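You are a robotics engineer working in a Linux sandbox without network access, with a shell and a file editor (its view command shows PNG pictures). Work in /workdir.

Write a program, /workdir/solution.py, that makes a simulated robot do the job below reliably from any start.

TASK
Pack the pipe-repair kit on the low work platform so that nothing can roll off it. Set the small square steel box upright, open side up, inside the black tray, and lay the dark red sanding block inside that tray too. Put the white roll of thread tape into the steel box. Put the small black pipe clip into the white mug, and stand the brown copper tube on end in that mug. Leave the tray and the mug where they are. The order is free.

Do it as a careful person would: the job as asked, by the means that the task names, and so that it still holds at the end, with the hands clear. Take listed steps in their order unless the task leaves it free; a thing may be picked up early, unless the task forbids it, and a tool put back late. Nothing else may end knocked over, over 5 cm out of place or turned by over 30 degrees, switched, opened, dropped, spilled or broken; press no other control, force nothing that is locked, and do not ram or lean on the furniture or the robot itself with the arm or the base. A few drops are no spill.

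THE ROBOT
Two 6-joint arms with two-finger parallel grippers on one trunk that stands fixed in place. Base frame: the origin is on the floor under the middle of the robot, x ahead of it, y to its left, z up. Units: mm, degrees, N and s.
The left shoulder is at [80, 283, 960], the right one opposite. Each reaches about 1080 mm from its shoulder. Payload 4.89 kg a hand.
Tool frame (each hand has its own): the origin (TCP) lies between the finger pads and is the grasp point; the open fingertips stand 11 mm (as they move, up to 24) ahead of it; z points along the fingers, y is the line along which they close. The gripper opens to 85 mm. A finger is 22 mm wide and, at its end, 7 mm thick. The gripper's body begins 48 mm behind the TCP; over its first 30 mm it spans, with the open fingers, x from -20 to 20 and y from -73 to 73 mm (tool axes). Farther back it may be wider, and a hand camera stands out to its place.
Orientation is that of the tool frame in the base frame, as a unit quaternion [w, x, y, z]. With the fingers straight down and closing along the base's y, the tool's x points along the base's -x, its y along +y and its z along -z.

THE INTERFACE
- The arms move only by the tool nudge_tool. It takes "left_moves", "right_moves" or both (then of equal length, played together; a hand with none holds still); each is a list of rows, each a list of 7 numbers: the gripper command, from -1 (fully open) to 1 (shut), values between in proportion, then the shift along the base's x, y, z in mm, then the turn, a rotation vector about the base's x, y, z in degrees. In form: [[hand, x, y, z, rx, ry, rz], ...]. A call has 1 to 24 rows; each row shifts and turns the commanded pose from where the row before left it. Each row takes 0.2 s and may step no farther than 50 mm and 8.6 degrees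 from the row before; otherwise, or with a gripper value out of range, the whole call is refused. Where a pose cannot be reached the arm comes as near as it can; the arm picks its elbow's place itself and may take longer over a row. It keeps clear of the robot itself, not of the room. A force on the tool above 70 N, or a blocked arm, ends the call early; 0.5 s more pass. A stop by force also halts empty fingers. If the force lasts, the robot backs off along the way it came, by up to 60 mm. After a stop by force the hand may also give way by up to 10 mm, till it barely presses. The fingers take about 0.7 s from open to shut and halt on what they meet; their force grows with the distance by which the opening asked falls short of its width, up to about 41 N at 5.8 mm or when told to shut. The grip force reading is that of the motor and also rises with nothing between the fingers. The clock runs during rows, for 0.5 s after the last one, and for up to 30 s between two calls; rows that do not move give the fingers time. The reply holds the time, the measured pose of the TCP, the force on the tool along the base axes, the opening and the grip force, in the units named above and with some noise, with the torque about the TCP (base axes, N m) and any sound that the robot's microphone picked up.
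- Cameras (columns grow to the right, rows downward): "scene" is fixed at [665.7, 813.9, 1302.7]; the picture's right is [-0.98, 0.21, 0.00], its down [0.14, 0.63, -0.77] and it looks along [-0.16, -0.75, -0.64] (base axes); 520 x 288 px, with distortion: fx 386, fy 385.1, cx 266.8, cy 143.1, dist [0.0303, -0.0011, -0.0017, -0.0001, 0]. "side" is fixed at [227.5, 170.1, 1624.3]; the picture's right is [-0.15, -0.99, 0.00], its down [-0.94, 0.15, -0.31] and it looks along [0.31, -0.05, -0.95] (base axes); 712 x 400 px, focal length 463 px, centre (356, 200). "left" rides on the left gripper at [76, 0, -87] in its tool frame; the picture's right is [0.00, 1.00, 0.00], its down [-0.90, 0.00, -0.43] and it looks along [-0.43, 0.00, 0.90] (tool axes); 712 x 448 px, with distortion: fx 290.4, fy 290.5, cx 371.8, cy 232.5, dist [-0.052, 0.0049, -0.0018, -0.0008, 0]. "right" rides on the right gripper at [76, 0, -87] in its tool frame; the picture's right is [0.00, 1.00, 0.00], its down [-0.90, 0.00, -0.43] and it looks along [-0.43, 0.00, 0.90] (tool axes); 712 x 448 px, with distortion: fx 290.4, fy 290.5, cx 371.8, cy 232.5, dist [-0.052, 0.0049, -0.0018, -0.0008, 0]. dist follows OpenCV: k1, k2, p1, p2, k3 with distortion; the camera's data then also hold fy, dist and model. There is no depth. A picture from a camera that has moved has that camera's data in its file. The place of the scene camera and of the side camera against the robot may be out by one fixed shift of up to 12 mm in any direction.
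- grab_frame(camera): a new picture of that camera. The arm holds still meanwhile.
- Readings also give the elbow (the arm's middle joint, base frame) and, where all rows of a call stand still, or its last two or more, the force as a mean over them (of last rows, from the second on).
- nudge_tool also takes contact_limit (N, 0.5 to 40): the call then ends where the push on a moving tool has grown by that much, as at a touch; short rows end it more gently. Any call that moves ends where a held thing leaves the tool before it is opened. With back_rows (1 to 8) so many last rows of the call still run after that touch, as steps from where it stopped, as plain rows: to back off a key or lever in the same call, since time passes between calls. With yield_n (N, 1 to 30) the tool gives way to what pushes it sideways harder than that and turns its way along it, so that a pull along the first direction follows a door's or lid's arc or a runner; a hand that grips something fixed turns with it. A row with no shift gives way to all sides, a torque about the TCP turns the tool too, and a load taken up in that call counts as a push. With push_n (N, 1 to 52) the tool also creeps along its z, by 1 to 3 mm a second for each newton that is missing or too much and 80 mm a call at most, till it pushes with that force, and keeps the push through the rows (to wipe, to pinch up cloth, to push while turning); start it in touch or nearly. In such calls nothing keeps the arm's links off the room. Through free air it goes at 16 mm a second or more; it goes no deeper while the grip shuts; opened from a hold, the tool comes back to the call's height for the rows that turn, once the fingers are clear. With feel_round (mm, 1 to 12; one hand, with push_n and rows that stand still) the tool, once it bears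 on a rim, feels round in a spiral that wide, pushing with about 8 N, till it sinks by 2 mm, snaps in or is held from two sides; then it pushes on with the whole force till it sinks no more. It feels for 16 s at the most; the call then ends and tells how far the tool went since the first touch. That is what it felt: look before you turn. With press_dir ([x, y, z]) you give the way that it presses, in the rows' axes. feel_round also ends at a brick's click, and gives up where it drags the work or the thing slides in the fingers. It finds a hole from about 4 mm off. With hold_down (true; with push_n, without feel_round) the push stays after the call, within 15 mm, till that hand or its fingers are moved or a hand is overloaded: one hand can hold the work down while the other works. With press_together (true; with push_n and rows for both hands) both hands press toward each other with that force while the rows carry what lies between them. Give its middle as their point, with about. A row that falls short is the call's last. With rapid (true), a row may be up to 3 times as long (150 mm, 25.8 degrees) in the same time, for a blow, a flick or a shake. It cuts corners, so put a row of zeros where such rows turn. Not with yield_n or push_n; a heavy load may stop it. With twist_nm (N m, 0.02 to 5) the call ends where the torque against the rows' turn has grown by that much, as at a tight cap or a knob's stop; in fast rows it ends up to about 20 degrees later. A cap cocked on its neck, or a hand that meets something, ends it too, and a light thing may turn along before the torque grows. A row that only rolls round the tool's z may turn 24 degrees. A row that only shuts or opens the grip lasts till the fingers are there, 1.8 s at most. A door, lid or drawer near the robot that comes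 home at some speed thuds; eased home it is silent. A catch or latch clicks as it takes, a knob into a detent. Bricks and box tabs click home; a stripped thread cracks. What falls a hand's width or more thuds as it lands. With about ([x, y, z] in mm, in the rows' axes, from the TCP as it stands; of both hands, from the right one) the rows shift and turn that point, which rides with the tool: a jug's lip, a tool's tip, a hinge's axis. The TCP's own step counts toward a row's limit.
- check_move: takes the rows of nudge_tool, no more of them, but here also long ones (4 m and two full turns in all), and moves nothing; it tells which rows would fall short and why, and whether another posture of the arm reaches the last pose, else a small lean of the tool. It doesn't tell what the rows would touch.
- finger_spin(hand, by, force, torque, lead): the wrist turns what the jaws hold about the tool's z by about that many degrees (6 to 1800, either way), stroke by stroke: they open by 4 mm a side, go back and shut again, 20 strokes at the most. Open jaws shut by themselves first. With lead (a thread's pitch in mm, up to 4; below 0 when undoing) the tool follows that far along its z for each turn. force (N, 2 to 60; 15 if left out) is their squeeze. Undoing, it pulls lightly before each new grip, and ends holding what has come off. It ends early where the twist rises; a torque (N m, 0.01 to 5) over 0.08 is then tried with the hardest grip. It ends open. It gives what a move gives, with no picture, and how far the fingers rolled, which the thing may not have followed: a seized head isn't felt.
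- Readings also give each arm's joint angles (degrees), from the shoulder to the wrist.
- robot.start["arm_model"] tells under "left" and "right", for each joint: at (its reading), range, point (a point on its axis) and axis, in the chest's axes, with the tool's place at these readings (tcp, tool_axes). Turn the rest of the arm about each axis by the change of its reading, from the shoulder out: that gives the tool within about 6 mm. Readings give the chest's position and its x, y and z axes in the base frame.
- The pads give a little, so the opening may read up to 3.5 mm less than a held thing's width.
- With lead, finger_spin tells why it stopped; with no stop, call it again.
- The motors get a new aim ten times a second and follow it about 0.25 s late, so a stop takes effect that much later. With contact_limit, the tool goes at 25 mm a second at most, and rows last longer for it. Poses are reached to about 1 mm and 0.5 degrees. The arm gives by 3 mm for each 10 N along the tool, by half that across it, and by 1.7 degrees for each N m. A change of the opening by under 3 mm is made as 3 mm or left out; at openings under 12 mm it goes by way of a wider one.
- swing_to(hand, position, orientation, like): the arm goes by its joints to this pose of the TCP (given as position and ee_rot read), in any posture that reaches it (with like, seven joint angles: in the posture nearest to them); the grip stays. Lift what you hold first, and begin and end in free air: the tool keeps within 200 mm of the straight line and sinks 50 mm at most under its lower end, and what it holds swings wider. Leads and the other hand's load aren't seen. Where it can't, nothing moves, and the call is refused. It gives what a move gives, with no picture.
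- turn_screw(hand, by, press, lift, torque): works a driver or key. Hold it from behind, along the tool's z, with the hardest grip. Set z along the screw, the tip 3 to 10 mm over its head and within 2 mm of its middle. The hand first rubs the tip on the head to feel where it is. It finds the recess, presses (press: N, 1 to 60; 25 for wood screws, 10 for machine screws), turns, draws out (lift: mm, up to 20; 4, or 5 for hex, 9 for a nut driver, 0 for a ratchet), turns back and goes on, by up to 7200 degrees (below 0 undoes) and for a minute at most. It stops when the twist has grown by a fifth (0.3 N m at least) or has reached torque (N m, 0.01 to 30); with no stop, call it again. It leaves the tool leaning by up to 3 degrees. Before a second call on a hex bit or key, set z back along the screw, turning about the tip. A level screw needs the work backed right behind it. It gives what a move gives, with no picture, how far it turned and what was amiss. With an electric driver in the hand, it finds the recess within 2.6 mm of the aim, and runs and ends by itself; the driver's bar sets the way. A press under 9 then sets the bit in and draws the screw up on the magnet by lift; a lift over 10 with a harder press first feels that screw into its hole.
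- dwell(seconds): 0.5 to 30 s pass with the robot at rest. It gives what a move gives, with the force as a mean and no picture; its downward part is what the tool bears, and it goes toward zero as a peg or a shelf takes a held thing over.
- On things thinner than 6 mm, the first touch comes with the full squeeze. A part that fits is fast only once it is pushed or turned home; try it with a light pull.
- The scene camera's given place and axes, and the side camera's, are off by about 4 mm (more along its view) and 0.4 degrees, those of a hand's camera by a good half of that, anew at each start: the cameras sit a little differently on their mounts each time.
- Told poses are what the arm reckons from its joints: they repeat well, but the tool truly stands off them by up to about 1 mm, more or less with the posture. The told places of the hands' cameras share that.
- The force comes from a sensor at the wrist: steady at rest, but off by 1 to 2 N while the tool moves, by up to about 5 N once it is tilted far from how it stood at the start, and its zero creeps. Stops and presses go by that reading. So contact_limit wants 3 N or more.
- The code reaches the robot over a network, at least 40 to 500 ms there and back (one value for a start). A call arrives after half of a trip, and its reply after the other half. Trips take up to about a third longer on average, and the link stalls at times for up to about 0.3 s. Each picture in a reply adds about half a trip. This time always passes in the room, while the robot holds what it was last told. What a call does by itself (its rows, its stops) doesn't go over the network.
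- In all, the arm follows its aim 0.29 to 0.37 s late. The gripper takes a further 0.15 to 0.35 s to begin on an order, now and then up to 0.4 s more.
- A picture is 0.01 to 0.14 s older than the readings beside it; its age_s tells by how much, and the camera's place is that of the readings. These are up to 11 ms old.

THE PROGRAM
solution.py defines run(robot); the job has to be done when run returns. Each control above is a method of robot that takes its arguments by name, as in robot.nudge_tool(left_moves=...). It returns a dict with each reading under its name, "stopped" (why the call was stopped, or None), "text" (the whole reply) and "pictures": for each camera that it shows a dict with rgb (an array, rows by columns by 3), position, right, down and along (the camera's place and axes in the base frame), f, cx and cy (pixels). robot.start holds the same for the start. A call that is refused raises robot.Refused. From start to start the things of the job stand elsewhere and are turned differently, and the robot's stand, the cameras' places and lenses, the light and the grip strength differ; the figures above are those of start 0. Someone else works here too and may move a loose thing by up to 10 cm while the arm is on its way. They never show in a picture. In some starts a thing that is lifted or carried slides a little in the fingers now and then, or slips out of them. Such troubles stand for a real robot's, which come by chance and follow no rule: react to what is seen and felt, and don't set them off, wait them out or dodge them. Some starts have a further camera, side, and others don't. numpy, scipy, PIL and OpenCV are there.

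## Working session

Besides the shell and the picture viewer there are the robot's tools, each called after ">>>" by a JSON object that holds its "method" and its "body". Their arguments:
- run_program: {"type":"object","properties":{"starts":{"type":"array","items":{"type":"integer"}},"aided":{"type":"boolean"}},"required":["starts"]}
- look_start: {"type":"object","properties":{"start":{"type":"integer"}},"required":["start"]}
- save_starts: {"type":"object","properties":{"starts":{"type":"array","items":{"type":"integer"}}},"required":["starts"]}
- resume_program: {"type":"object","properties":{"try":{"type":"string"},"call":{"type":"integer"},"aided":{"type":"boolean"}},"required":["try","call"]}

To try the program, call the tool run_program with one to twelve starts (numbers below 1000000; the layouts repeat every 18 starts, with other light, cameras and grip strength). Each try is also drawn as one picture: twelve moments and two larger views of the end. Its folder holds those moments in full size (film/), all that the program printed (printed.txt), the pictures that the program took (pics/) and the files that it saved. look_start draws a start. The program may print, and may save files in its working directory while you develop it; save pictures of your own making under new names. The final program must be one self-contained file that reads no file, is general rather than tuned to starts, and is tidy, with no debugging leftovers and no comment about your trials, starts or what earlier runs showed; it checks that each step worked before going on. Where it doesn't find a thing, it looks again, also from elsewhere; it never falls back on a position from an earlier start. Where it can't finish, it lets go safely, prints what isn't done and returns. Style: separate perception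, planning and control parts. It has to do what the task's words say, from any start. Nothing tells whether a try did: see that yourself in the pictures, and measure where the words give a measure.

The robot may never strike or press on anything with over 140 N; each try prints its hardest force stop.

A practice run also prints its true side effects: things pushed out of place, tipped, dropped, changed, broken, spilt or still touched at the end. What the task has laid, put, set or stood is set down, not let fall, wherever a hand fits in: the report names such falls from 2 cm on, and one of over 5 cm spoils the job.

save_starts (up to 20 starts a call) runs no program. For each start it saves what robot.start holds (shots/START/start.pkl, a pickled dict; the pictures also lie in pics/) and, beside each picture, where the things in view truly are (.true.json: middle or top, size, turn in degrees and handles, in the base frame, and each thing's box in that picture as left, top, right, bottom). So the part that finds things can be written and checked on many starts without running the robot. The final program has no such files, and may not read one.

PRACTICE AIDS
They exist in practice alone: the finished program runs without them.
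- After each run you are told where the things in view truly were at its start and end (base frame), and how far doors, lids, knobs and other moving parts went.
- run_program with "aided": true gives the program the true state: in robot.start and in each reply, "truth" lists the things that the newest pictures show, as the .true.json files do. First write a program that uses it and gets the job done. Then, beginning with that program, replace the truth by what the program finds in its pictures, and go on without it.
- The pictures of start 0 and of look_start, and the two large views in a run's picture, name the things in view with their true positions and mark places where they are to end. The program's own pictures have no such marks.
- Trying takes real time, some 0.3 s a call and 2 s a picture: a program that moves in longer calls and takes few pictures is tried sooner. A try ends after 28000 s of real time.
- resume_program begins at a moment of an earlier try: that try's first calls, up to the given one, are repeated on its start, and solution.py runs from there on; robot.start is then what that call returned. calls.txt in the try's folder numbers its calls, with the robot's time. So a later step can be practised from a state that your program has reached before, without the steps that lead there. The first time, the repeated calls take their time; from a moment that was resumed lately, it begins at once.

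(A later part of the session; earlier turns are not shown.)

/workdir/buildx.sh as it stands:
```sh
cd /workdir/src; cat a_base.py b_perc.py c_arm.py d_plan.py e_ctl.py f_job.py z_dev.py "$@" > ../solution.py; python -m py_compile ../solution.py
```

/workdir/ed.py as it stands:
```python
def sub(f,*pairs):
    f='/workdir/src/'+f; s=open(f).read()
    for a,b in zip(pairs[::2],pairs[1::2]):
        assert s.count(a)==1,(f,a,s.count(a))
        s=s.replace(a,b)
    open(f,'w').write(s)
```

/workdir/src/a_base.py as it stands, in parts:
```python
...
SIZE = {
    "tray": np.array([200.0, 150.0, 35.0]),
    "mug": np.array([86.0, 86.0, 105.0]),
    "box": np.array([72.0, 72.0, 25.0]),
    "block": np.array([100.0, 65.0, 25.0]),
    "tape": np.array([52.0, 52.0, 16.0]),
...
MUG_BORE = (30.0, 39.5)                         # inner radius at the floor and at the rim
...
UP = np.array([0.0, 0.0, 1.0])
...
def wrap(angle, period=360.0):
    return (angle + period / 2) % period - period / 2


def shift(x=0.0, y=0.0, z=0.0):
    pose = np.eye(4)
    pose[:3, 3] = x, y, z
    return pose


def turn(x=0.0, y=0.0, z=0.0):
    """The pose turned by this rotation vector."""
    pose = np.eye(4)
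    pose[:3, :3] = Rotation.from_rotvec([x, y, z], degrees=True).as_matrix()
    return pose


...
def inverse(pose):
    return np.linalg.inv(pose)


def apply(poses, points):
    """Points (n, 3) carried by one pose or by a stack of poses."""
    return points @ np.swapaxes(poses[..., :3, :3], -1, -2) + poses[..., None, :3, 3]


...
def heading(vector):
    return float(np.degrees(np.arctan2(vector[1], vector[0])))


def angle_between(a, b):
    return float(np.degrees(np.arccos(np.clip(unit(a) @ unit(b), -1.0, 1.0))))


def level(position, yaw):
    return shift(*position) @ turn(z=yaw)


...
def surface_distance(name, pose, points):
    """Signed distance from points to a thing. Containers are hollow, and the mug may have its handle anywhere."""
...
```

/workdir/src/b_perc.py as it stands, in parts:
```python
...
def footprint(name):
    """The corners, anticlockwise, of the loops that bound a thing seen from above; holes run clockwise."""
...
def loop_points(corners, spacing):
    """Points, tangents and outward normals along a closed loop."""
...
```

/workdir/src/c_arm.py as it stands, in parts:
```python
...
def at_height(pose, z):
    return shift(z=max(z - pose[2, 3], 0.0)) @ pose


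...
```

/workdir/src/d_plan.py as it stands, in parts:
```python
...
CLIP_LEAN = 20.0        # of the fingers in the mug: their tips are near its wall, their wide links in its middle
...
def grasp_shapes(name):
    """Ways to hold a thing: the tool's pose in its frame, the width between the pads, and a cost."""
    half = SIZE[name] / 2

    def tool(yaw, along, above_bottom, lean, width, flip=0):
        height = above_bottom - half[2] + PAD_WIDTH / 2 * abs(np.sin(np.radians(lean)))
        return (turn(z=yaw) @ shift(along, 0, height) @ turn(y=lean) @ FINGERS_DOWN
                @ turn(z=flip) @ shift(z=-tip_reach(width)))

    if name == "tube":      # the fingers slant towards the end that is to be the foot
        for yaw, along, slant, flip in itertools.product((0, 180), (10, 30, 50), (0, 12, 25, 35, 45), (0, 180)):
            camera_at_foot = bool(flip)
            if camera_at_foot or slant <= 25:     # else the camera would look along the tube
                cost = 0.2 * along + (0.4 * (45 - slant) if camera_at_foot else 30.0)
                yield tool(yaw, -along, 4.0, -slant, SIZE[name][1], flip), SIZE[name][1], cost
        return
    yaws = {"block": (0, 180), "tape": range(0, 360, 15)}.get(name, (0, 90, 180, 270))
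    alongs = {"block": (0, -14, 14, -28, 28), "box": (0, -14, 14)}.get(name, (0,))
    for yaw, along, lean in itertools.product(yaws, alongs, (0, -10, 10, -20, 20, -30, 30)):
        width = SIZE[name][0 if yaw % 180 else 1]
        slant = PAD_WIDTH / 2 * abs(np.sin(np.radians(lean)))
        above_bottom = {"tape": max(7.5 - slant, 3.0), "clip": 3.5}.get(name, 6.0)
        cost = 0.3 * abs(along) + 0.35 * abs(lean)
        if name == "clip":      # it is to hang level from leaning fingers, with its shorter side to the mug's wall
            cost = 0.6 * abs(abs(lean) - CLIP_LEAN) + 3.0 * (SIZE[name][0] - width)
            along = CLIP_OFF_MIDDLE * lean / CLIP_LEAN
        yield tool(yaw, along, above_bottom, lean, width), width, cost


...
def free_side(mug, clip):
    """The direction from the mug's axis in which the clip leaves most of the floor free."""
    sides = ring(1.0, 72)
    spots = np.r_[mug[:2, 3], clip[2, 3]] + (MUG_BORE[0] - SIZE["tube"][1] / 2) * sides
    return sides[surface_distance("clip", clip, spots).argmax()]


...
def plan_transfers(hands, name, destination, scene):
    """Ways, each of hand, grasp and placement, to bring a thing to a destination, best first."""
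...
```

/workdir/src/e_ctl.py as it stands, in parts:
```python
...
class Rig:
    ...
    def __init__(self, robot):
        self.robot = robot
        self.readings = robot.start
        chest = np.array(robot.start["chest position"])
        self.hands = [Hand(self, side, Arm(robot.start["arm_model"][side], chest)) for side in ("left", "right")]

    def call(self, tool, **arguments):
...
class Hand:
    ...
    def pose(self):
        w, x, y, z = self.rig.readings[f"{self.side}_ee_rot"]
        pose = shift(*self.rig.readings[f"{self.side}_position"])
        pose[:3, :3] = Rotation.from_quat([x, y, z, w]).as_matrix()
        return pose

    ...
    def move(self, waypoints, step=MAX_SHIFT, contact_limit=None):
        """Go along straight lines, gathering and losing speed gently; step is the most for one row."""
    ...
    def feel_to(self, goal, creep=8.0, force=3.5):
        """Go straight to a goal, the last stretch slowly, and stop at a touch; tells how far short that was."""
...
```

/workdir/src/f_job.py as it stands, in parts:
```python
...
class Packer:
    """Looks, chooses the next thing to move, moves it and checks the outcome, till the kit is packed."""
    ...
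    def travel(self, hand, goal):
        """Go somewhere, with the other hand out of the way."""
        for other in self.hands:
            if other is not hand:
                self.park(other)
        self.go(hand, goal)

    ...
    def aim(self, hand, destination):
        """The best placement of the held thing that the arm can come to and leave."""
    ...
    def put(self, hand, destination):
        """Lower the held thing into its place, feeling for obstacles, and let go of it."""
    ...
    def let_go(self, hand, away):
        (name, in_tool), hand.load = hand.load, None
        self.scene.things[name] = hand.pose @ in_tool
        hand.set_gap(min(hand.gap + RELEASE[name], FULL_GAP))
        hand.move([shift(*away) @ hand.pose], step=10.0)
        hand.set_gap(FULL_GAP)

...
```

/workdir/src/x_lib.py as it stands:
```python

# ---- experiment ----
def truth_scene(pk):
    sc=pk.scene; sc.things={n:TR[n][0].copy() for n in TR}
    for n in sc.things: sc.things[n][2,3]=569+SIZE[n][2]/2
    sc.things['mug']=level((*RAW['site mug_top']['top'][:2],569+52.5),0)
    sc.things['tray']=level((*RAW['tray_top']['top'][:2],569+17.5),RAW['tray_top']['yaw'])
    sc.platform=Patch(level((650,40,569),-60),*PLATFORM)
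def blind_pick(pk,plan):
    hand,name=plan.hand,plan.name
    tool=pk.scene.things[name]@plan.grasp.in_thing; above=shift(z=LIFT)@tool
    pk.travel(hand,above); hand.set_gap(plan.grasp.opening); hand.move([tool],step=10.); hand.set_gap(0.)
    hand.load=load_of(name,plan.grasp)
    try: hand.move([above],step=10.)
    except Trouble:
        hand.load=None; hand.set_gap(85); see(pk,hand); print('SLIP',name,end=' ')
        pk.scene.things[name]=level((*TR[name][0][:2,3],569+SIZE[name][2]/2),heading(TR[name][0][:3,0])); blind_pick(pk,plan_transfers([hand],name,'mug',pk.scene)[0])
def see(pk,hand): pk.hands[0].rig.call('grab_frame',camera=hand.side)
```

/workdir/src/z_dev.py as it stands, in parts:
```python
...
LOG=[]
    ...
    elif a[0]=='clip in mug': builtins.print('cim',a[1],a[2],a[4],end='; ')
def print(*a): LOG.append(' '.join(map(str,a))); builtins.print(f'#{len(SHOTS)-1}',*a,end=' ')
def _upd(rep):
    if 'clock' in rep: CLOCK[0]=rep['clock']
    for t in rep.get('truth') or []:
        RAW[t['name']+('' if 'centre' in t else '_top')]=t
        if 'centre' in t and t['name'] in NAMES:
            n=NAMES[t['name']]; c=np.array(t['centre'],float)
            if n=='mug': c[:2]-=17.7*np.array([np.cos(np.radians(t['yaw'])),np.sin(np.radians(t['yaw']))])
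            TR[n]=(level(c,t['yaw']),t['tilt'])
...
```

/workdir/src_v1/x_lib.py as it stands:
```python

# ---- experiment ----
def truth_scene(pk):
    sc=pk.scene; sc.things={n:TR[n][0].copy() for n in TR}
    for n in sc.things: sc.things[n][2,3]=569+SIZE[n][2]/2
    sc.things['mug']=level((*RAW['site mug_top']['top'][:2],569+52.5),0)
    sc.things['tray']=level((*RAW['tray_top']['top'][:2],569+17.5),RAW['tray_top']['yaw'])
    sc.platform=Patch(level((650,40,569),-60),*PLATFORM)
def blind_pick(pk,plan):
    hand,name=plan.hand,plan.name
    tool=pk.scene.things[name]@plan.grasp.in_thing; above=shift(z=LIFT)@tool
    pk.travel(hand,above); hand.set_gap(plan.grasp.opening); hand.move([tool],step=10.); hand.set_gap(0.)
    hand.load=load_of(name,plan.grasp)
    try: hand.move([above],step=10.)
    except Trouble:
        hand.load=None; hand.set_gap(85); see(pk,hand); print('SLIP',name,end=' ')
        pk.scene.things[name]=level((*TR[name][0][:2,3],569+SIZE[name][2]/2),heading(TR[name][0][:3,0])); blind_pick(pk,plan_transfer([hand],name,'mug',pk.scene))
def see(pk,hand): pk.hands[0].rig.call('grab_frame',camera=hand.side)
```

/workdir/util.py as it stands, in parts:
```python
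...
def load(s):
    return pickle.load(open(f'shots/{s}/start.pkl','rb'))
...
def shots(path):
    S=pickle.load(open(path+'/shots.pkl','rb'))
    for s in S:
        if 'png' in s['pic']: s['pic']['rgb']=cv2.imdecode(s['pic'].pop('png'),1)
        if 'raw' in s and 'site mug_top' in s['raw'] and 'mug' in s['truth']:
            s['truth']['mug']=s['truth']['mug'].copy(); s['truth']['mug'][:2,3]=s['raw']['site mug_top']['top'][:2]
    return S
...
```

View /workdir/view/a.jpg

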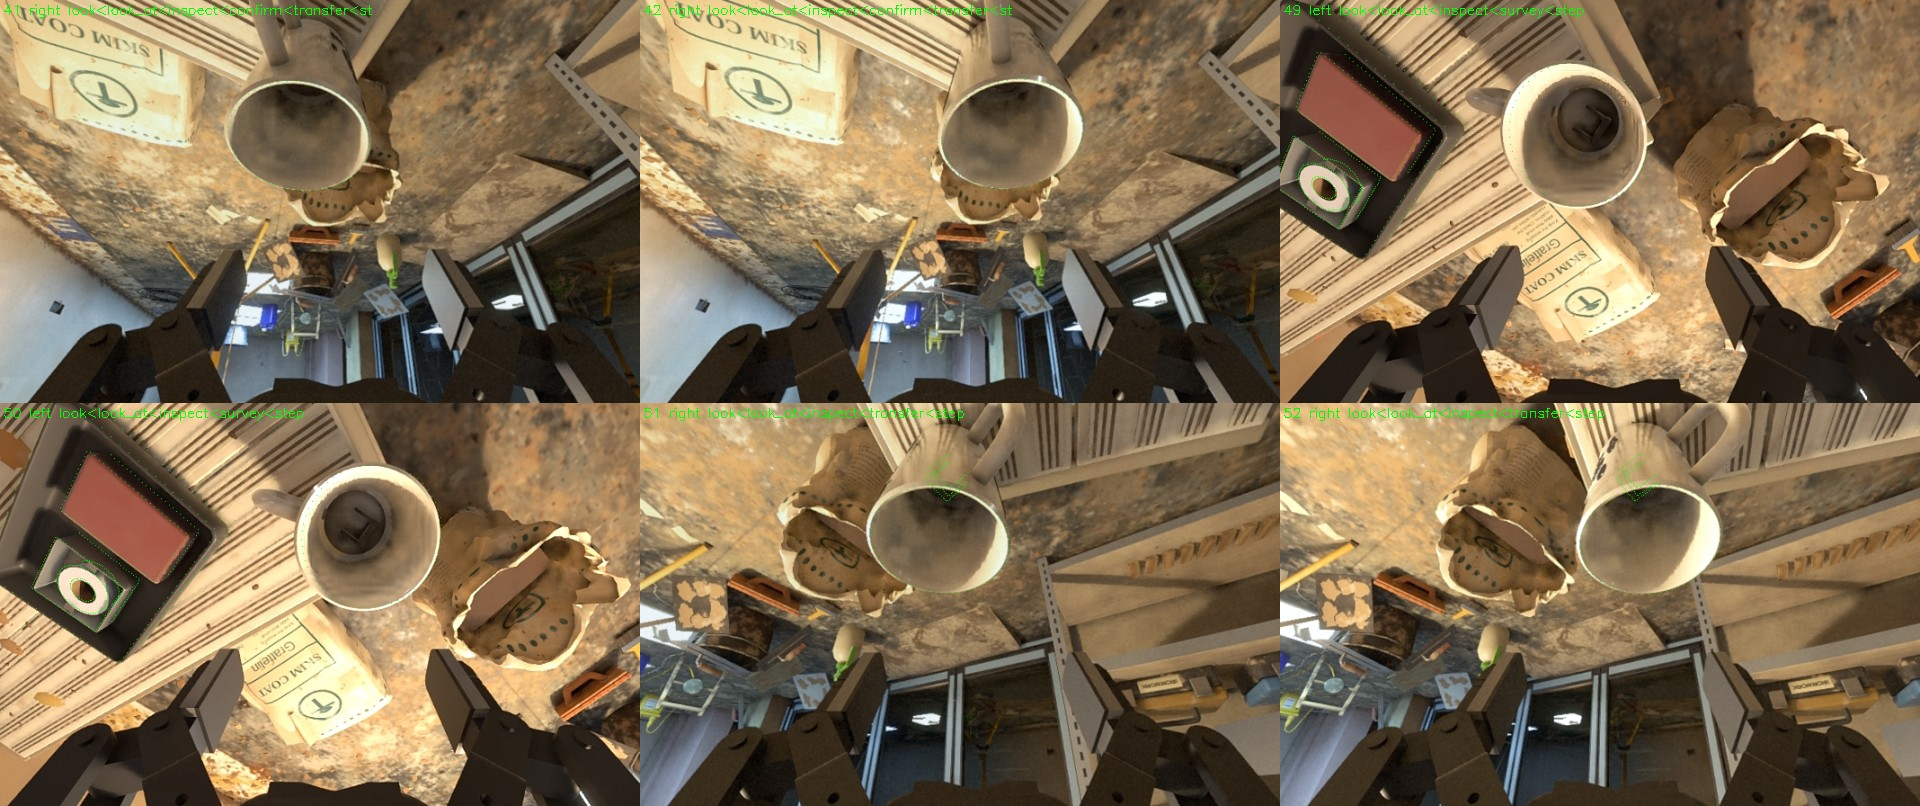

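```bash
cd /workdir && export OMP_NUM_THREADS=1; python - <<'E'
import pickle,glob
p=sorted(glob.glob('shots/*/start.pkl'))[0]; d=pickle.load(open(p,'rb'))
import numpy as np
def plain(x):
    if isinstance(x,dict): return {k:plain(v) for k,v in x.items()}
    if isinstance(x,(list,tuple,np.ndarray)): return [plain(v) for v in x]
    return x.item() if hasattr(x,'item') else x
open('src/x_res.py','w').write('\nMODEL='+repr(plain(d['arm_model']))+'''
def resumed(robot,side='right'):
    robot.start['arm_model']=MODEL; robot.start.setdefault('chest position',[0,0,960])
    _upd(robot.start); pk=Packer(robot); h=pk.hands[side=='right']; h.command=1.0
    return pk,h
''')
E
cat > src/x_stroke.py <<'E'

def run(robot):
    pk,hand=resumed(robot); P=builtins.print
    def see(tag):
        pk.hands[0].rig.call('grab_frame',camera='right'); pk.hands[0].rig.call('grab_frame',camera='scene')
        m=np.array(RAW['site mug_top']['top']); c=TR['clip'][0]; t=TR['tube']
        P(tag,'mug',m,'clip',c[:3,3]-m,round(heading(c[:3,0])),'tube',t[0][:3,3]-m,t[1],'tool',(hand.pose-p0)[:3,3],'F',hand.rig.readings['right_ft_force'])
        return level(m,0),c
    p0=hand.pose; mug,clip=see('start'); side=free_side(mug,clip); P('side',side)
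    def moved(pose, aside, up): return shift(*(aside * side + up * UP)) @ pose
    on_floor=shift(z=-12)@p0; above=19
    for k in range(2):
        hand.move([moved(hand.pose, 0.0, -2.0), moved(hand.pose, -12.0, -2.0)], step=2.5); see('drag')
        hand.move([at_height(hand.pose, on_floor[2, 3] + above), moved(on_floor, 11.0, above)], step=5.0)
        hand.feel_to(moved(on_floor, 20.5, above)); see('wall')
        hand.feel_to(moved(hand.pose, -0.06 * above, -above - 8.0), creep=above + 8.0, force=5.0); see('down')
        if hand.pose[2,3]-on_floor[2,3]<5: return
    for k in range(3):
        hand.move([moved(hand.pose,0,3),moved(hand.pose,2,3)],step=2.5); see('further')
        hand.feel_to(moved(hand.pose, 0, -20), creep=20, force=5.0); see('down')
        if hand.pose[2,3]-on_floor[2,3]<5: return
E
./buildx.sh x_res.py x_stroke.py
```

```text
(no output)
```

>>> {"method": "resume_program", "body": {"try": "018_start122", "call": 177, "aided": true}}

```text
start 122: the program ran to its end; ended at 398 s after 42 calls; force stops 0; side effects: tarnished pipe is still touched; picture: runs/019_start122/film.png
truly, at the start (base frame, mm): steel back box middle [552.0, -22.0, 581.0], turned -162.0 degrees; tray top [667.0, 95.0, 573.0], turned 48.0 degrees; abrasive block middle [700.0, -65.0, 581.0], turned -136.0 degrees; thread tape roll middle [901.0, -256.0, 577.0], turned 24.0 degrees; steel back box top [552.0, -22.0, 572.0], turned -162.0 degrees; 20 mm black clip middle [827.0, -231.0, 575.0], turned 89.0 degrees; site mug top [407.0, 207.0, 575.0], turned -43.0 degrees; tarnished copper pipe middle [795.0, -275.0, 582.0], turned -42.0 degrees; paperwork tray middle [667.0, 95.0, 586.0], turned 48.0 degrees
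truly, at the end (base frame, mm): steel back box middle [633.0, 57.0, 585.0], turned -133.0 degrees; tray top [667.0, 95.0, 573.0], turned 48.0 degrees; abrasive block middle [698.0, 120.0, 585.0], turned -42.0 degrees; thread tape roll middle [625.0, 55.0, 585.0], turned 55.0 degrees; steel back box top [633.0, 57.0, 576.0], turned -133.0 degrees; 20 mm black clip middle [406.0, 212.0, 581.0], turned 124.0 degrees; site mug top [412.0, 202.0, 575.0], turned -47.0 degrees; tarnished copper pipe middle [423.0, 189.0, 706.0], turned 160.0 degrees; patterned mug middle [425.0, 188.0, 622.0], turned -47.0 degrees; paperwork tray middle [667.0, 95.0, 586.0], turned 48.0 degrees; hop-up platform middle [658.0, -14.0, 284.0], turned -59.0 degrees
start mug [407. 207. 575.] clip [-7.  7.  6.] 128 tube [ -1.   2. 132.] 90 tool [0. 0. 0.] F [-1.4, -0.6, 1.4]
side [ 0.6 -0.8  0. ]
drag mug [407. 207. 575.] clip [-7.  9.  6.] 128 tube [ -7.  11. 132.] 89 tool [-6.7  8.5 -0.1] F [-0.1, -2.9, 6.2]
wall mug [410. 204. 575.] clip [-6.  9.  6.] 125 tube [ 10. -11. 138.] 90 tool [ 13.1 -16.3   6.7] F [-2.1, -0.3, -2.1]
down mug [410. 204. 575.] clip [-6.  9.  6.] 125 tube [ 10. -11. 132.] 90 tool [ 13.3 -16.1   0. ] F [-1.5, -1.6, 1.1]
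drag mug [410. 204. 575.] clip [-7. 10.  5.] 125 tube [  4.  -3. 132.] 88 tool [ 7.  -7.5  0. ] F [-0.4, -3.3, 6.3]
wall mug [411. 203. 575.] clip [-7. 10.  6.] 124 tube [  9. -10. 139.] 89 tool [ 12.8 -16.7   7.2] F [-2.3, 0.2, -1.8]
down mug [411. 203. 575.] clip [-7. 10.  6.] 124 tube [  9. -10. 132.] 89 tool [ 13.8 -16.4  -0.3] F [-1.6, -1.1, 1.4]
further mug [411. 203. 575.] clip [-6. 10.  6.] 124 tube [ 10. -11. 135.] 90 tool [ 14.6 -17.8   2.5] F [-2.0, 0.4, -1.6]
down mug [411. 203. 575.] clip [-6. 10.  6.] 124 tube [ 10. -11. 132.] 90 tool [ 14.8 -17.7  -0.5] F [-1.6, -0.8, 1.0]
further mug [411. 203. 575.] clip [-6.  9.  6.] 124 tube [ 11. -13. 135.] 90 tool [ 15.4 -19.3   2.5] F [-2.3, 0.3, -1.3]
down mug [411. 203. 575.] clip [-6.  9.  6.] 125 tube [ 11. -13. 131.] 91 tool [ 16.  -19.3  -0.7] F [-1.6, -0.8, 1.2]
further mug [412. 202. 575.] clip [-6. 10.  6.] 124 tube [ 11. -13. 134.] 91 tool [ 16.7 -20.8   2.4] F [-2.7, 0.4, -1.9]
down mug [412. 202. 575.] clip [-6. 10.  6.] 124 tube [ 11. -13. 131.] 91 tool [ 17.2 -20.8  -0.8] F [-1.4, -1.2, 1.0]
```

```bash
cd /workdir && export OMP_NUM_THREADS=1; cat > t23.py <<'E'
from pdev import *
import glob,re
for r in sorted(glob.glob('runs/01[678]_*')):
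    S=shots(r); txt=open(r+('/log.txt' if os.path.exists(r+'/log.txt') else '/printed.txt')).read()
    s=[s for s in S if s['load'] and s['load'][0]=='clip'][-1]
    c=s['tool']@s['load'][1]; c[:3,3]+=70*s['tool'][:3,2]; m=s['things']['mug']; d=(c-m)[:2,3]
    g=[x for x in re.findall(r'clip in mug ([\d.]+) \[(.*?)\] (\S+)',txt) if float(x[0])>.3]
    if not g: continue
    l=np.array(g[0][1].split(),float); yaw=float(g[0][2]); a=heading(d)
    print(r[5:],'gap',s['gap'],'held r %.0f'%np.linalg.norm(d),'legs rel. radial %4.0f'%wrap(heading(c[:3,1])-a),'tilt %.0f'%angle_between(c[:3,2],UP),'-> landed radial/tang',(turn(z=-a)[:2,:2]@l).round(1),'legs %4.0f'%wrap(yaw+90-a))
E
python t23.py; grep -n -E 'short tube' runs/018_start120/log.txt; awk '$2>300 && $2<345' runs/018_start120/calls.txt | tr '\n' ';'
```

```text
016_start2 gap 26.0 held r 12 legs rel. radial   86 tilt 2 -> landed radial/tang [ 4.6 -6.6] legs  126
016_start4 gap 25.9 held r 12 legs rel. radial   93 tilt 36 -> landed radial/tang [-10.9  -5.2] legs  109
017_start11 gap 25.9 held r 11 legs rel. radial   89 tilt 1 -> landed radial/tang [10.  1.] legs  101
017_start6 gap 26.1 held r 12 legs rel. radial  -85 tilt 0 -> landed radial/tang [10.  -1.4] legs  -97
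017_start7 gap 26.1 held r 12 legs rel. radial  -93 tilt 0 -> landed radial/tang [2.1 0.1] legs  -97
017_start9 gap 26.1 held r 12 legs rel. radial   90 tilt 0 -> landed radial/tang [ 6.4 -1.9] legs   82
018_start108 gap 26.0 held r 12 legs rel. radial   95 tilt 0 -> landed radial/tang [9.6 3.1] legs  107
018_start116 gap 25.9 held r 12 legs rel. radial  -91 tilt 0 -> landed radial/tang [ 5.7 -6.7] legs  -79
018_start118 gap 26.2 held r 12 legs rel. radial  -94 tilt 0 -> landed radial/tang [ 5.4 -0.7] legs  -70
018_start120 gap 25.9 held r 13 legs rel. radial  -86 tilt 1 -> landed radial/tang [-3.4  3.3] legs  -66
018_start121 gap 27.9 held r 12 legs rel. radial   87 tilt 0 -> landed radial/tang [3.4 0. ] legs  171
018_start122 gap 25.9 held r 13 legs rel. radial   88 tilt 0 -> landed radial/tang [11.4 -2.5] legs   76
018_start123 gap 26.0 held r 12 legs rel. radial   93 tilt 0 -> landed radial/tang [-12.4   2.7] legs  161
018_start125 gap 26.1 held r 13 legs rel. radial  -87 tilt 0 -> landed radial/tang [ 8.  -1.2] legs  -91
83:  [321s #49] short tube 23.87
168 304.5 s nudge_tool;169 307.0 s nudge_tool;170 307.3 s grab_frame;171 308.1 s check_move;172 309.3 s nudge_tool;173 313.6 s nudge_tool;174 319.4 s nudge_tool;175 321.0 s nudge_tool;176 323.3 s nudge_tool;177 325.7 s nudge_tool;178 326.9 s nudge_tool;179 329.2 s nudge_tool;180 333.5 s nudge_tool;181 335.5 s nudge_tool;182 339.0 s nudge_tool;183 341.0 s nudge_tool;184 341.4 s grab_frame;
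```

```bash
cd /workdir && python - <<'E'
s=open('src/x_stroke.py').read()
a=s.index('    for k in range(2):')
s=s[:a].replace("side=free_side(mug,clip)","side=clip[:3,1]")+'''    hand.move([moved(hand.pose, 0.0, -2.0), moved(hand.pose, -14.0, -2.0)], step=2.5); see('drag')
    for off in (8,10,12,14,16,18):
        hand.move([at_height(hand.pose, on_floor[2, 3] + 17), moved(on_floor, off, 17)], step=5.0)
        hand.feel_to(moved(hand.pose, 0, -25), creep=25, force=5.0); mug,clip=see('down'); P('   in clip frame',(inverse(clip)@TR['tube'][0])[:2,3])
        if hand.pose[2,3]-on_floor[2,3]<5: return
'''
open('src/x_stroke2.py','w').write(s)
E
./buildx.sh x_res.py x_stroke2.py
```

```text
(no output)
```

>>> {"method": "resume_program", "body": {"try": "018_start120", "call": 175, "aided": true}}

```text
start 120: the program ran to its end; ended at 352 s after 25 calls; force stops 0; side effects: tarnished pipe is still touched; steel back box was let fall 3 cm into its place; picture: runs/020_start120/film.png
truly, at the start (base frame, mm): steel back box middle [630.0, -53.0, 581.0], turned -45.0 degrees; tray top [664.0, 172.0, 573.0], turned -45.0 degrees; abrasive block middle [773.0, 36.0, 581.0], turned -92.0 degrees; thread tape roll middle [694.0, -142.0, 577.0], turned -45.0 degrees; steel back box top [630.0, -53.0, 572.0], turned -45.0 degrees; 20 mm black clip middle [871.0, -141.0, 575.0], turned -107.0 degrees; site mug top [435.0, 278.0, 575.0], turned -132.0 degrees; tarnished copper pipe middle [813.0, -44.0, 582.0], turned 53.0 degrees; patterned mug middle [422.0, 264.0, 622.0], turned -132.0 degrees; paperwork tray middle [664.0, 172.0, 586.0], turned -45.0 degrees
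truly, at the end (base frame, mm): steel back box middle [690.0, 145.0, 586.0], turned -38.0 degrees; tray top [661.0, 173.0, 573.0], turned -45.0 degrees; abrasive block middle [626.0, 209.0, 586.0], turned -136.0 degrees; thread tape roll middle [689.0, 143.0, 585.0], turned -34.0 degrees; steel back box top [690.0, 145.0, 576.0], turned -38.0 degrees; 20 mm black clip middle [427.0, 269.0, 582.0], turned -39.0 degrees; site mug top [435.0, 278.0, 576.0], turned -133.0 degrees; tarnished copper pipe middle [442.0, 289.0, 696.0], turned 105.0 degrees; patterned mug middle [423.0, 264.0, 623.0], turned -133.0 degrees; paperwork tray middle [661.0, 173.0, 587.0], turned -45.0 degrees; hop-up platform middle [654.0, 54.0, 285.0], turned -60.0 degrees
start mug [435. 278. 575.] clip [-2. -4.  6.] -38 tube [ -2.  -1. 132.] 90 tool [0. 0. 0.] F [-2.0, -1.6, 0.1]
side [0.6 0.8 0. ]
drag mug [435. 278. 575.] clip [-4. -6.  6.] -39 tube [-10. -11. 132.] 95 tool [ -7.4 -10.3   0. ] F [-1.2, -1.3, 3.9]
down mug [435. 278. 575.] clip [-6. -7.  6.] -39 tube [  2.   5. 132.] 93 tool [4.7 5.6 0.5] F [-2.0, -1.2, 0.4]
   in clip frame [-1.3 14.4]
down mug [435. 278. 575.] clip [-6. -7.  6.] -39 tube [  4.   8. 132.] 94 tool [6.  8.3 0.1] F [-2.3, -1.2, -0.1]
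   in clip frame [-1.7 18. ]
down mug [435. 278. 575.] clip [-7. -8.  6.] -39 tube [  5.   8. 132.] 93 tool [7.1 8.8 0.1] F [-2.0, -1.2, 0.4]
   in clip frame [-0.7 20. ]
down mug [435. 278. 575.] clip [-8. -8.  6.] -39 tube [  6.  11. 132.] 92 tool [ 8.4 11.4  0.3] F [-2.2, -1.4, 0.1]
   in clip frame [-1.1 23.6]
down mug [435. 278. 576.] clip [-8. -9.  6.] -38 tube [  7.  11. 120.] 90 tool [  9.9  12.4 -11.1] F [-1.8, -1.6, 0.6]
   in clip frame [-0.5 25. ]
```

```bash
cd /workdir && python - <<'E'
from ed import sub
sub('d_plan.py','''        if name == "clip":      # it is to hang level from leaning fingers, with its shorter side to the mug's wall
            cost = 0.6 * abs(abs(lean) - CLIP_LEAN) + 3.0 * (SIZE[name][0] - width)
''','''        if name == "clip":      # it is to hang level from leaning fingers, with its open side to the mug's middle
            cost = 0.6 * abs(abs(lean) - CLIP_LEAN) + (0.0 if lean * np.sin(np.radians(yaw)) > 1 else 15.0)
''',
'''    return sides[surface_distance("clip", clip, spots).argmax()]
''','''    edges = apply(clip, np.concatenate([loop_points(corners, 1.0)[0] for corners in footprint("clip")]))
    return sides[np.linalg.norm((spots[:, None] - edges)[..., :2], axis=-1).min(1).argmax()]
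''',
'''    spots = np.r_[mug[:2, 3], clip[2, 3]] + (MUG_BORE[0] - SIZE["tube"][1] / 2) * sides
''','''    spots = mug[:3, 3] + (MUG_BORE[0] - SIZE["tube"][1] / 2) * sides
''')
E
cat > src/x_drop.py <<'E'

P=builtins.print
def note(*a):
    if a[0]=='sank to': P('sank',round(a[1]),end='; ')
def line_up(self,hand,dest):
    pl=self.aim(hand,dest); self.travel(hand,pl.hover); return pl
Packer.line_up=line_up
def run(robot):
    global CLIP_OFF_MIDDLE
    _upd(robot.start); pk=Packer(robot); truth_scene(pk); sc=pk.scene
    CLIP_OFF_MIDDLE=(2.5,0.)[int(robot.start['right_position'][0]*10)%2]; P('off',CLIP_OFF_MIDDLE,end=' ')
    plan=plan_transfers(pk.hands,'clip','mug',sc)[0]; hand=plan.hand; blind_pick(pk,plan)
    pl=pk.aim(hand,'mug'); pk.travel(hand,pl.hover); hand.feel_to(pl.tool); see(pk,hand)
    m=np.array(RAW['site mug_top']['top']); c=TR['clip']; d=c[0][:3,3]-m; a=heading(d); R=turn(z=-a)[:3,:3]
    P('gap',hand.gap,'held',R@d,'legs',round(wrap(heading(c[0][:3,1])-a)),'tilt',c[1],end=' ')
    pk.let_go(hand,pl.away); see(pk,hand); c=TR['clip']; P('-> landed',R@(c[0][:3,3]-m),'legs',round(wrap(heading(c[0][:3,1])-a)),'tilt',c[1])
    sc.things['clip']=c[0]
    if c[1]>60: return
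    plan=plan_transfers(pk.hands,'tube','mug',sc)[0]; hand=plan.hand; blind_pick(pk,plan)
    e=np.random.default_rng(int(robot.start['right_position'][1]*10)%1000).normal(0,1.5,3); sc.things['mug']=shift(*e)@sc.things['mug']; sc.things['clip']=shift(*e)@sc.things['clip']
    pk.put(hand,'mug'); robot.dwell(seconds=2); see(pk,hand); m2=np.array(RAW['site mug_top']['top'])
    P('err',e,'-> ',TR['tube'][0][:3,3]-m2,'clip',TR['clip'][0][:3,3]-m2,'mug',m2-m)
E
./buildx.sh x_lib.py x_drop.py
```

```text
(no output)
```

>>> {"method": "run_program", "body": {"starts": [4,6,8,10,12,13,14,15], "aided": true}}

```text
start 4: the program ran to its end; ended at 114 s after 52 calls; force stops 0; side effects: none; picture: runs/021_start4/film.png
truly, at the start (base frame, mm): steel back box middle [536.0, -46.0, 581.0], turned 136.0 degrees; tray top [619.0, 104.0, 573.0], turned 133.0 degrees; abrasive block middle [798.0, -70.0, 581.0], turned 57.0 degrees; thread tape roll middle [712.0, -13.0, 577.0], turned -64.0 degrees; steel back box top [536.0, -46.0, 572.0], turned 136.0 degrees; 20 mm black clip middle [819.0, -199.0, 575.0], turned -151.0 degrees; site mug top [484.0, 205.0, 575.0], turned 127.0 degrees; tarnished copper pipe middle [900.0, -198.0, 582.0], turned -44.0 degrees; patterned mug middle [473.0, 220.0, 622.0], turned 127.0 degrees; paperwork tray middle [619.0, 104.0, 586.0], turned 133.0 degrees
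truly, at the end (base frame, mm): steel back box middle [536.0, -46.0, 581.0], turned 136.0 degrees; tray top [619.0, 104.0, 573.0], turned 133.0 degrees; abrasive block middle [798.0, -70.0, 581.0], turned 57.0 degrees; thread tape roll middle [712.0, -13.0, 577.0], turned -64.0 degrees; steel back box top [536.0, -46.0, 572.0], turned 136.0 degrees; 20 mm black clip middle [477.0, 203.0, 581.0], turned -103.0 degrees; site mug top [484.0, 205.0, 575.0], turned 127.0 degrees; tarnished copper pipe middle [455.0, 212.0, 706.0], turned -13.0 degrees; patterned mug middle [473.0, 220.0, 622.0], turned 127.0 degrees; paperwork tray middle [619.0, 104.0, 586.0], turned 133.0 degrees; hop-up platform middle [658.0, -14.0, 285.0], turned -59.0 degrees
off 2.5 gap 28.1 held [13. -0. 73.] legs -177 tilt 1 -> landed [-1.3  0.5  6. ] legs -170 tilt 0
sank 11; sank 11; sank 11; sank 11; err [ 2.1 -2.7  1. ] ->  [-29.   7. 131.] clip [-7. -2.  6.] mug [0. 0. 0.]

start 6: the program ran to its end; ended at 79 s after 35 calls; force stops 0; side effects: none; picture: runs/021_start6/film.png
truly, at the start (base frame, mm): steel back box middle [535.0, -36.0, 581.0], turned 35.0 degrees; tray top [638.0, 178.0, 573.0], turned 39.0 degrees; abrasive block middle [715.0, 13.0, 581.0], turned -114.0 degrees; thread tape roll middle [659.0, -178.0, 577.0], turned -45.0 degrees; steel back box top [535.0, -36.0, 572.0], turned 35.0 degrees; 20 mm black clip middle [867.0, -125.0, 575.0], turned -169.0 degrees; site mug top [457.0, 264.0, 575.0], turned -169.0 degrees; tarnished copper pipe middle [763.0, -176.0, 582.0], turned -43.0 degrees; paperwork tray middle [638.0, 178.0, 586.0], turned 39.0 degrees
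truly, at the end (base frame, mm): steel back box middle [535.0, -36.0, 582.0], turned 35.0 degrees; tray top [637.0, 177.0, 573.0], turned 38.0 degrees; abrasive block middle [714.0, 13.0, 581.0], turned -114.0 degrees; thread tape roll middle [658.0, -178.0, 577.0], turned -45.0 degrees; steel back box top [535.0, -36.0, 573.0], turned 35.0 degrees; 20 mm black clip middle [450.0, 268.0, 581.0], turned -137.0 degrees; site mug top [460.0, 260.0, 575.0], turned -170.0 degrees; tarnished copper pipe middle [466.0, 246.0, 695.0], turned 30.0 degrees; patterned mug middle [441.0, 257.0, 622.0], turned -170.0 degrees; paperwork tray middle [637.0, 177.0, 586.0], turned 38.0 degrees
off 0.0 gap 28.1 held [12.2  0.  63. ] legs 176 tilt 0 -> landed [7.7 2.9 6. ] legs 169 tilt 0
sank 0; err [-0.3 -1.9 -0.3] ->  [  6. -14. 120.] clip [-10.   8.   6.] mug [ 3. -4.  0.]

start 8: the program ran to its end; ended at 113 s after 53 calls; force stops 0; side effects: none; picture: runs/021_start8/film.png
truly, at the start (base frame, mm): steel back box middle [611.0, -117.0, 581.0], turned 137.0 degrees; tray top [625.0, 167.0, 573.0], turned 30.0 degrees; abrasive block middle [705.0, -44.0, 581.0], turned -132.0 degrees; thread tape roll middle [561.0, 10.0, 577.0], turned 149.0 degrees; steel back box top [611.0, -117.0, 572.0], turned 137.0 degrees; 20 mm black clip middle [747.0, -271.0, 575.0], turned -145.0 degrees; site mug top [515.0, 280.0, 575.0], turned 23.0 degrees; tarnished copper pipe middle [851.0, -196.0, 582.0], turned 89.0 degrees; patterned mug middle [533.0, 287.0, 621.0], turned 23.0 degrees; paperwork tray middle [625.0, 167.0, 586.0], turned 30.0 degrees
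truly, at the end (base frame, mm): steel back box middle [611.0, -117.0, 581.0], turned 137.0 degrees; tray top [625.0, 167.0, 573.0], turned 30.0 degrees; abrasive block middle [705.0, -44.0, 581.0], turned -132.0 degrees; thread tape roll middle [561.0, 10.0, 577.0], turned 149.0 degrees; steel back box top [611.0, -117.0, 572.0], turned 137.0 degrees; 20 mm black clip middle [514.0, 286.0, 581.0], turned -89.0 degrees; site mug top [515.0, 275.0, 575.0], turned 27.0 degrees; tarnished copper pipe middle [517.0, 285.0, 707.0], turned -169.0 degrees; patterned mug middle [531.0, 283.0, 621.0], turned 27.0 degrees; paperwork tray middle [625.0, 167.0, 586.0], turned 30.0 degrees
off 2.5 gap 28.1 held [11.7 -0.  73. ] legs 179 tilt 0 -> landed [ 5.  -7.8  6. ] legs -171 tilt 0
sank 12; sank 12; sank 12; sank 12; err [ 0.4  0.8 -0.9] ->  [  2.  10. 132.] clip [-1. 11.  6.] mug [ 0. -5.  0.]

start 10: the program ran to its end; ended at 78 s after 35 calls; force stops 0; side effects: none; picture: runs/021_start10/film.png
truly, at the start (base frame, mm): steel back box middle [634.0, -77.0, 581.0], turned 37.0 degrees; tray top [673.0, 203.0, 573.0], turned 29.0 degrees; abrasive block middle [747.0, -10.0, 581.0], turned 147.0 degrees; thread tape roll middle [875.0, -126.0, 577.0], turned 35.0 degrees; steel back box top [634.0, -77.0, 572.0], turned 37.0 degrees; 20 mm black clip middle [830.0, -73.0, 575.0], turned -155.0 degrees; site mug top [530.0, 301.0, 575.0], turned 52.0 degrees; tarnished copper pipe middle [800.0, -184.0, 582.0], turned -45.0 degrees; patterned mug middle [541.0, 316.0, 621.0], turned 52.0 degrees; paperwork tray middle [673.0, 203.0, 586.0], turned 29.0 degrees
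truly, at the end (base frame, mm): steel back box middle [634.0, -77.0, 582.0], turned 37.0 degrees; tray top [672.0, 203.0, 573.0], turned 29.0 degrees; abrasive block middle [747.0, -11.0, 582.0], turned 147.0 degrees; thread tape roll middle [873.0, -127.0, 577.0], turned 35.0 degrees; steel back box top [634.0, -77.0, 573.0], turned 37.0 degrees; 20 mm black clip middle [522.0, 309.0, 581.0], turned -131.0 degrees; site mug top [530.0, 300.0, 575.0], turned 52.0 degrees; tarnished copper pipe middle [544.0, 294.0, 695.0], turned -150.0 degrees; patterned mug middle [542.0, 315.0, 622.0], turned 52.0 degrees; paperwork tray middle [672.0, 203.0, 586.0], turned 29.0 degrees; hop-up platform middle [656.0, 56.0, 285.0], turned -60.0 degrees
off 0.0 gap 28.1 held [12.  0. 64.] legs -178 tilt 0 -> landed [10.5 -1.3  6. ] legs -179 tilt 0
sank 1; err [-1.7  0.6  0.6] ->  [ 14.  -6. 120.] clip [-8.  9.  6.] mug [ 0. -1.  0.]

start 12: the program ran to its end; ended at 81 s after 36 calls; force stops 0; side effects: none; picture: runs/021_start12/film.png
truly, at the start (base frame, mm): steel back box middle [630.0, -53.0, 581.0], turned -45.0 degrees; tray top [664.0, 172.0, 573.0], turned -45.0 degrees; abrasive block middle [773.0, 36.0, 581.0], turned -92.0 degrees; thread tape roll middle [694.0, -142.0, 577.0], turned -45.0 degrees; steel back box top [630.0, -53.0, 572.0], turned -45.0 degrees; 20 mm black clip middle [871.0, -141.0, 575.0], turned -107.0 degrees; site mug top [435.0, 278.0, 575.0], turned -132.0 degrees; tarnished copper pipe middle [813.0, -44.0, 582.0], turned 53.0 degrees; patterned mug middle [422.0, 264.0, 622.0], turned -132.0 degrees; paperwork tray middle [664.0, 172.0, 586.0], turned -45.0 degrees
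truly, at the end (base frame, mm): steel back box middle [629.0, -53.0, 582.0], turned -45.0 degrees; tray top [663.0, 171.0, 573.0], turned -45.0 degrees; abrasive block middle [772.0, 35.0, 582.0], turned -92.0 degrees; thread tape roll middle [693.0, -143.0, 578.0], turned -45.0 degrees; steel back box top [629.0, -53.0, 573.0], turned -45.0 degrees; 20 mm black clip middle [443.0, 282.0, 582.0], turned -67.0 degrees; site mug top [431.0, 277.0, 576.0], turned -133.0 degrees; tarnished copper pipe middle [419.0, 270.0, 696.0], turned -150.0 degrees; patterned mug middle [419.0, 263.0, 623.0], turned -133.0 degrees; paperwork tray middle [663.0, 171.0, 587.0], turned -45.0 degrees
off 0.0 gap 28.1 held [12.6  0.  63. ] legs 2 tilt 0 -> landed [9.5 0.  6. ] legs 5 tilt 0
sank 1; err [-2.  -2.  -2.8] ->  [-12.  -7. 120.] clip [12.  5.  6.] mug [-4. -1.  1.]

start 13: the program ran to its end; ended at 77 s after 35 calls; force stops 0; side effects: none; picture: runs/021_start13/film.png
truly, at the start (base frame, mm): steel back box middle [651.0, -25.0, 581.0], turned 134.0 degrees; tray top [607.0, 143.0, 573.0], turned -45.0 degrees; abrasive block middle [794.0, 52.0, 581.0], turned 118.0 degrees; thread tape roll middle [694.0, -142.0, 577.0], turned -45.0 degrees; steel back box top [651.0, -25.0, 572.0], turned 134.0 degrees; 20 mm black clip middle [906.0, -98.0, 575.0], turned 115.0 degrees; site mug top [585.0, 384.0, 575.0], turned -110.0 degrees; tarnished copper pipe middle [856.0, -167.0, 582.0], turned 147.0 degrees; patterned mug middle [579.0, 366.0, 621.0], turned -110.0 degrees; paperwork tray middle [607.0, 143.0, 586.0], turned -45.0 degrees
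truly, at the end (base frame, mm): steel back box middle [650.0, -26.0, 582.0], turned 134.0 degrees; tray top [607.0, 142.0, 573.0], turned -45.0 degrees; abrasive block middle [793.0, 51.0, 581.0], turned 118.0 degrees; thread tape roll middle [694.0, -143.0, 577.0], turned -45.0 degrees; steel back box top [650.0, -26.0, 572.0], turned 134.0 degrees; 20 mm black clip middle [589.0, 390.0, 581.0], turned 150.0 degrees; site mug top [582.0, 380.0, 575.0], turned -109.0 degrees; tarnished copper pipe middle [573.0, 369.0, 695.0], turned 27.0 degrees; patterned mug middle [576.0, 362.0, 622.0], turned -109.0 degrees; paperwork tray middle [607.0, 142.0, 587.0], turned -45.0 degrees
off 0.0 gap 28.0 held [12.5 -0.  63. ] legs 179 tilt 0 -> landed [7.1 1.6 6. ] legs 177 tilt 0
sank 0; err [ 0.2 -0.6  1. ] ->  [ -9. -11. 120.] clip [ 7. 10.  6.] mug [-3. -4.  0.]

start 14: the program ran to its end; ended at 85 s after 35 calls; force stops 0; side effects: none; picture: runs/021_start14/film.png
truly, at the start (base frame, mm): steel back box middle [552.0, -22.0, 581.0], turned -162.0 degrees; tray top [668.0, 95.0, 573.0], turned 48.0 degrees; abrasive block middle [700.0, -65.0, 581.0], turned -136.0 degrees; thread tape roll middle [901.0, -256.0, 577.0], turned 24.0 degrees; steel back box top [552.0, -22.0, 572.0], turned -162.0 degrees; 20 mm black clip middle [827.0, -231.0, 575.0], turned 89.0 degrees; site mug top [407.0, 206.0, 575.0], turned -43.0 degrees; tarnished copper pipe middle [795.0, -275.0, 582.0], turned -43.0 degrees; paperwork tray middle [668.0, 95.0, 586.0], turned 48.0 degrees; patterned mug middle [421.0, 194.0, 622.0], turned -43.0 degrees
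truly, at the end (base frame, mm): steel back box middle [553.0, -22.0, 583.0], turned -163.0 degrees; tray top [666.0, 93.0, 573.0], turned 47.0 degrees; abrasive block middle [699.0, -66.0, 582.0], turned -136.0 degrees; thread tape roll middle [898.0, -258.0, 577.0], turned 24.0 degrees; steel back box top [553.0, -22.0, 574.0], turned -163.0 degrees; 20 mm black clip middle [412.0, 211.0, 583.0], turned 137.0 degrees; site mug top [403.0, 202.0, 577.0], turned -37.0 degrees; tarnished copper pipe middle [396.0, 190.0, 697.0], turned -151.0 degrees; patterned mug middle [418.0, 191.0, 623.0], turned -37.0 degrees; paperwork tray middle [667.0, 93.0, 587.0], turned 47.0 degrees
off 0.0 gap 28.0 held [12. -0. 64.] legs 178 tilt 0 -> landed [11.4 -0.7  6. ] legs -180 tilt 0
sank 0; err [-2.5  0.1  0.1] ->  [ -7. -12. 120.] clip [9. 9. 6.] mug [-4. -4.  2.]

start 15: the program crashed; ended at 49 s after 22 calls; force stops 0; side effects: none; picture: runs/021_start15/film.png
truly, at the start (base frame, mm): steel back box middle [525.0, -34.0, 581.0], turned 143.0 degrees; tray top [642.0, 203.0, 573.0], turned 138.0 degrees; abrasive block middle [730.0, 2.0, 581.0], turned -176.0 degrees; thread tape roll middle [659.0, -178.0, 577.0], turned -45.0 degrees; steel back box top [525.0, -34.0, 572.0], turned 143.0 degrees; 20 mm black clip middle [830.0, -120.0, 575.0], turned 15.0 degrees; site mug top [427.0, 253.0, 575.0], turned 60.0 degrees; tarnished copper pipe middle [821.0, -203.0, 582.0], turned -53.0 degrees; patterned mug middle [436.0, 269.0, 622.0], turned 60.0 degrees; paperwork tray middle [642.0, 203.0, 586.0], turned 138.0 degrees
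truly, at the end (base frame, mm): steel back box middle [525.0, -34.0, 581.0], turned 143.0 degrees; tray top [642.0, 203.0, 573.0], turned 138.0 degrees; abrasive block middle [635.0, 25.0, 581.0], turned -178.0 degrees; thread tape roll middle [659.0, -178.0, 577.0], turned -45.0 degrees; steel back box top [525.0, -34.0, 572.0], turned 143.0 degrees; 20 mm black clip middle [436.0, 252.0, 581.0], turned 51.0 degrees; site mug top [427.0, 253.0, 575.0], turned 60.0 degrees; tarnished copper pipe middle [818.0, -203.0, 582.0], turned -54.0 degrees; hop-up platform middle [622.0, 21.0, 285.0], turned -59.0 degrees; paperwork tray middle [642.0, 203.0, 586.0], turned 138.0 degrees
off 0.0 gap 27.9 held [12.  0. 64.] legs -178 tilt 1 -> landed [7.4 5.2 6. ] legs -177 tilt 0
Traceback (most recent call last):
  File "solution.py", line 1725, in blind_pick
    try: hand.move([above],step=10.)
         ~~~~~~~~~^^^^^^^^^^^^^^^^^^
  File "solution.py", line 1286, in move
    self._nudge(rows[first:first + self.MAX_ROWS], **options)
    ~~~~~~~~~~~^^^^^^^^^^^^^^^^^^^^^^^^^^^^^^^^^^^^^^^^^^^^^^
  File "solution.py", line 1308, in _nudge
    raise Trouble(f"the {name} slipped out of the fingers")
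<run_path>.Trouble: the tube slipped out of the fingers

During handling of the above exception, another exception occurred:

Traceback (most recent call last):
  File "solution.py", line 1748, in run
    plan=plan_transfers(pk.hands,'tube','mug',sc)[0]; hand=plan.hand; blind_pick(pk,plan)
                                                                      ~~~~~~~~~~^^^^^^^^^
  File "solution.py", line 1727, in blind_pick
    hand.load=None; hand.set_gap(85); see(pk,hand); print('SLIP',name,end=' ')
                                                    ~~~~~^^^^^^^^^^^^^^^^^^^^^
TypeError: print() got an unexpected keyword argument 'end'
```

```bash
cd /workdir && python - <<'E'
from ed import sub
sub('z_dev.py',"def print(*a): LOG","def print(*a,end=None): LOG")
sub('f_job.py','''            hand.move([moved(hand.pose, 0.0, -2.0), moved(hand.pose, -12.0, -2.0)], step=2.5)
''','''            hand.move([moved(hand.pose, -12.0, -0.3)], step=2.5)
            note("dragged")
''')
sub('x_drop.py',"""P('sank',round(a[1]),end='; ')
""","""P('sank',round(a[1]),state(),end='; ')
    if a[0]=='dragged': P('drag',state(),end=' ')
def state():
    h=[h for h in PK[0].hands if h.load][0]; h.rig.call('grab_frame',camera=h.side); m=np.array(RAW['site mug_top']['top'])
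    return f"c{(TR['clip'][0][:2,3]-m[:2])} t{(TR['tube'][0][:2,3]-m[:2])} {TR['tube'][1]}"
""","CLIP_OFF_MIDDLE=(2.5,0.)[int(robot.start['right_position'][0]*10)%2]","CLIP_OFF_MIDDLE=2.5")
E
./buildx.sh x_lib.py x_drop.py
```

```text
(no output)
```

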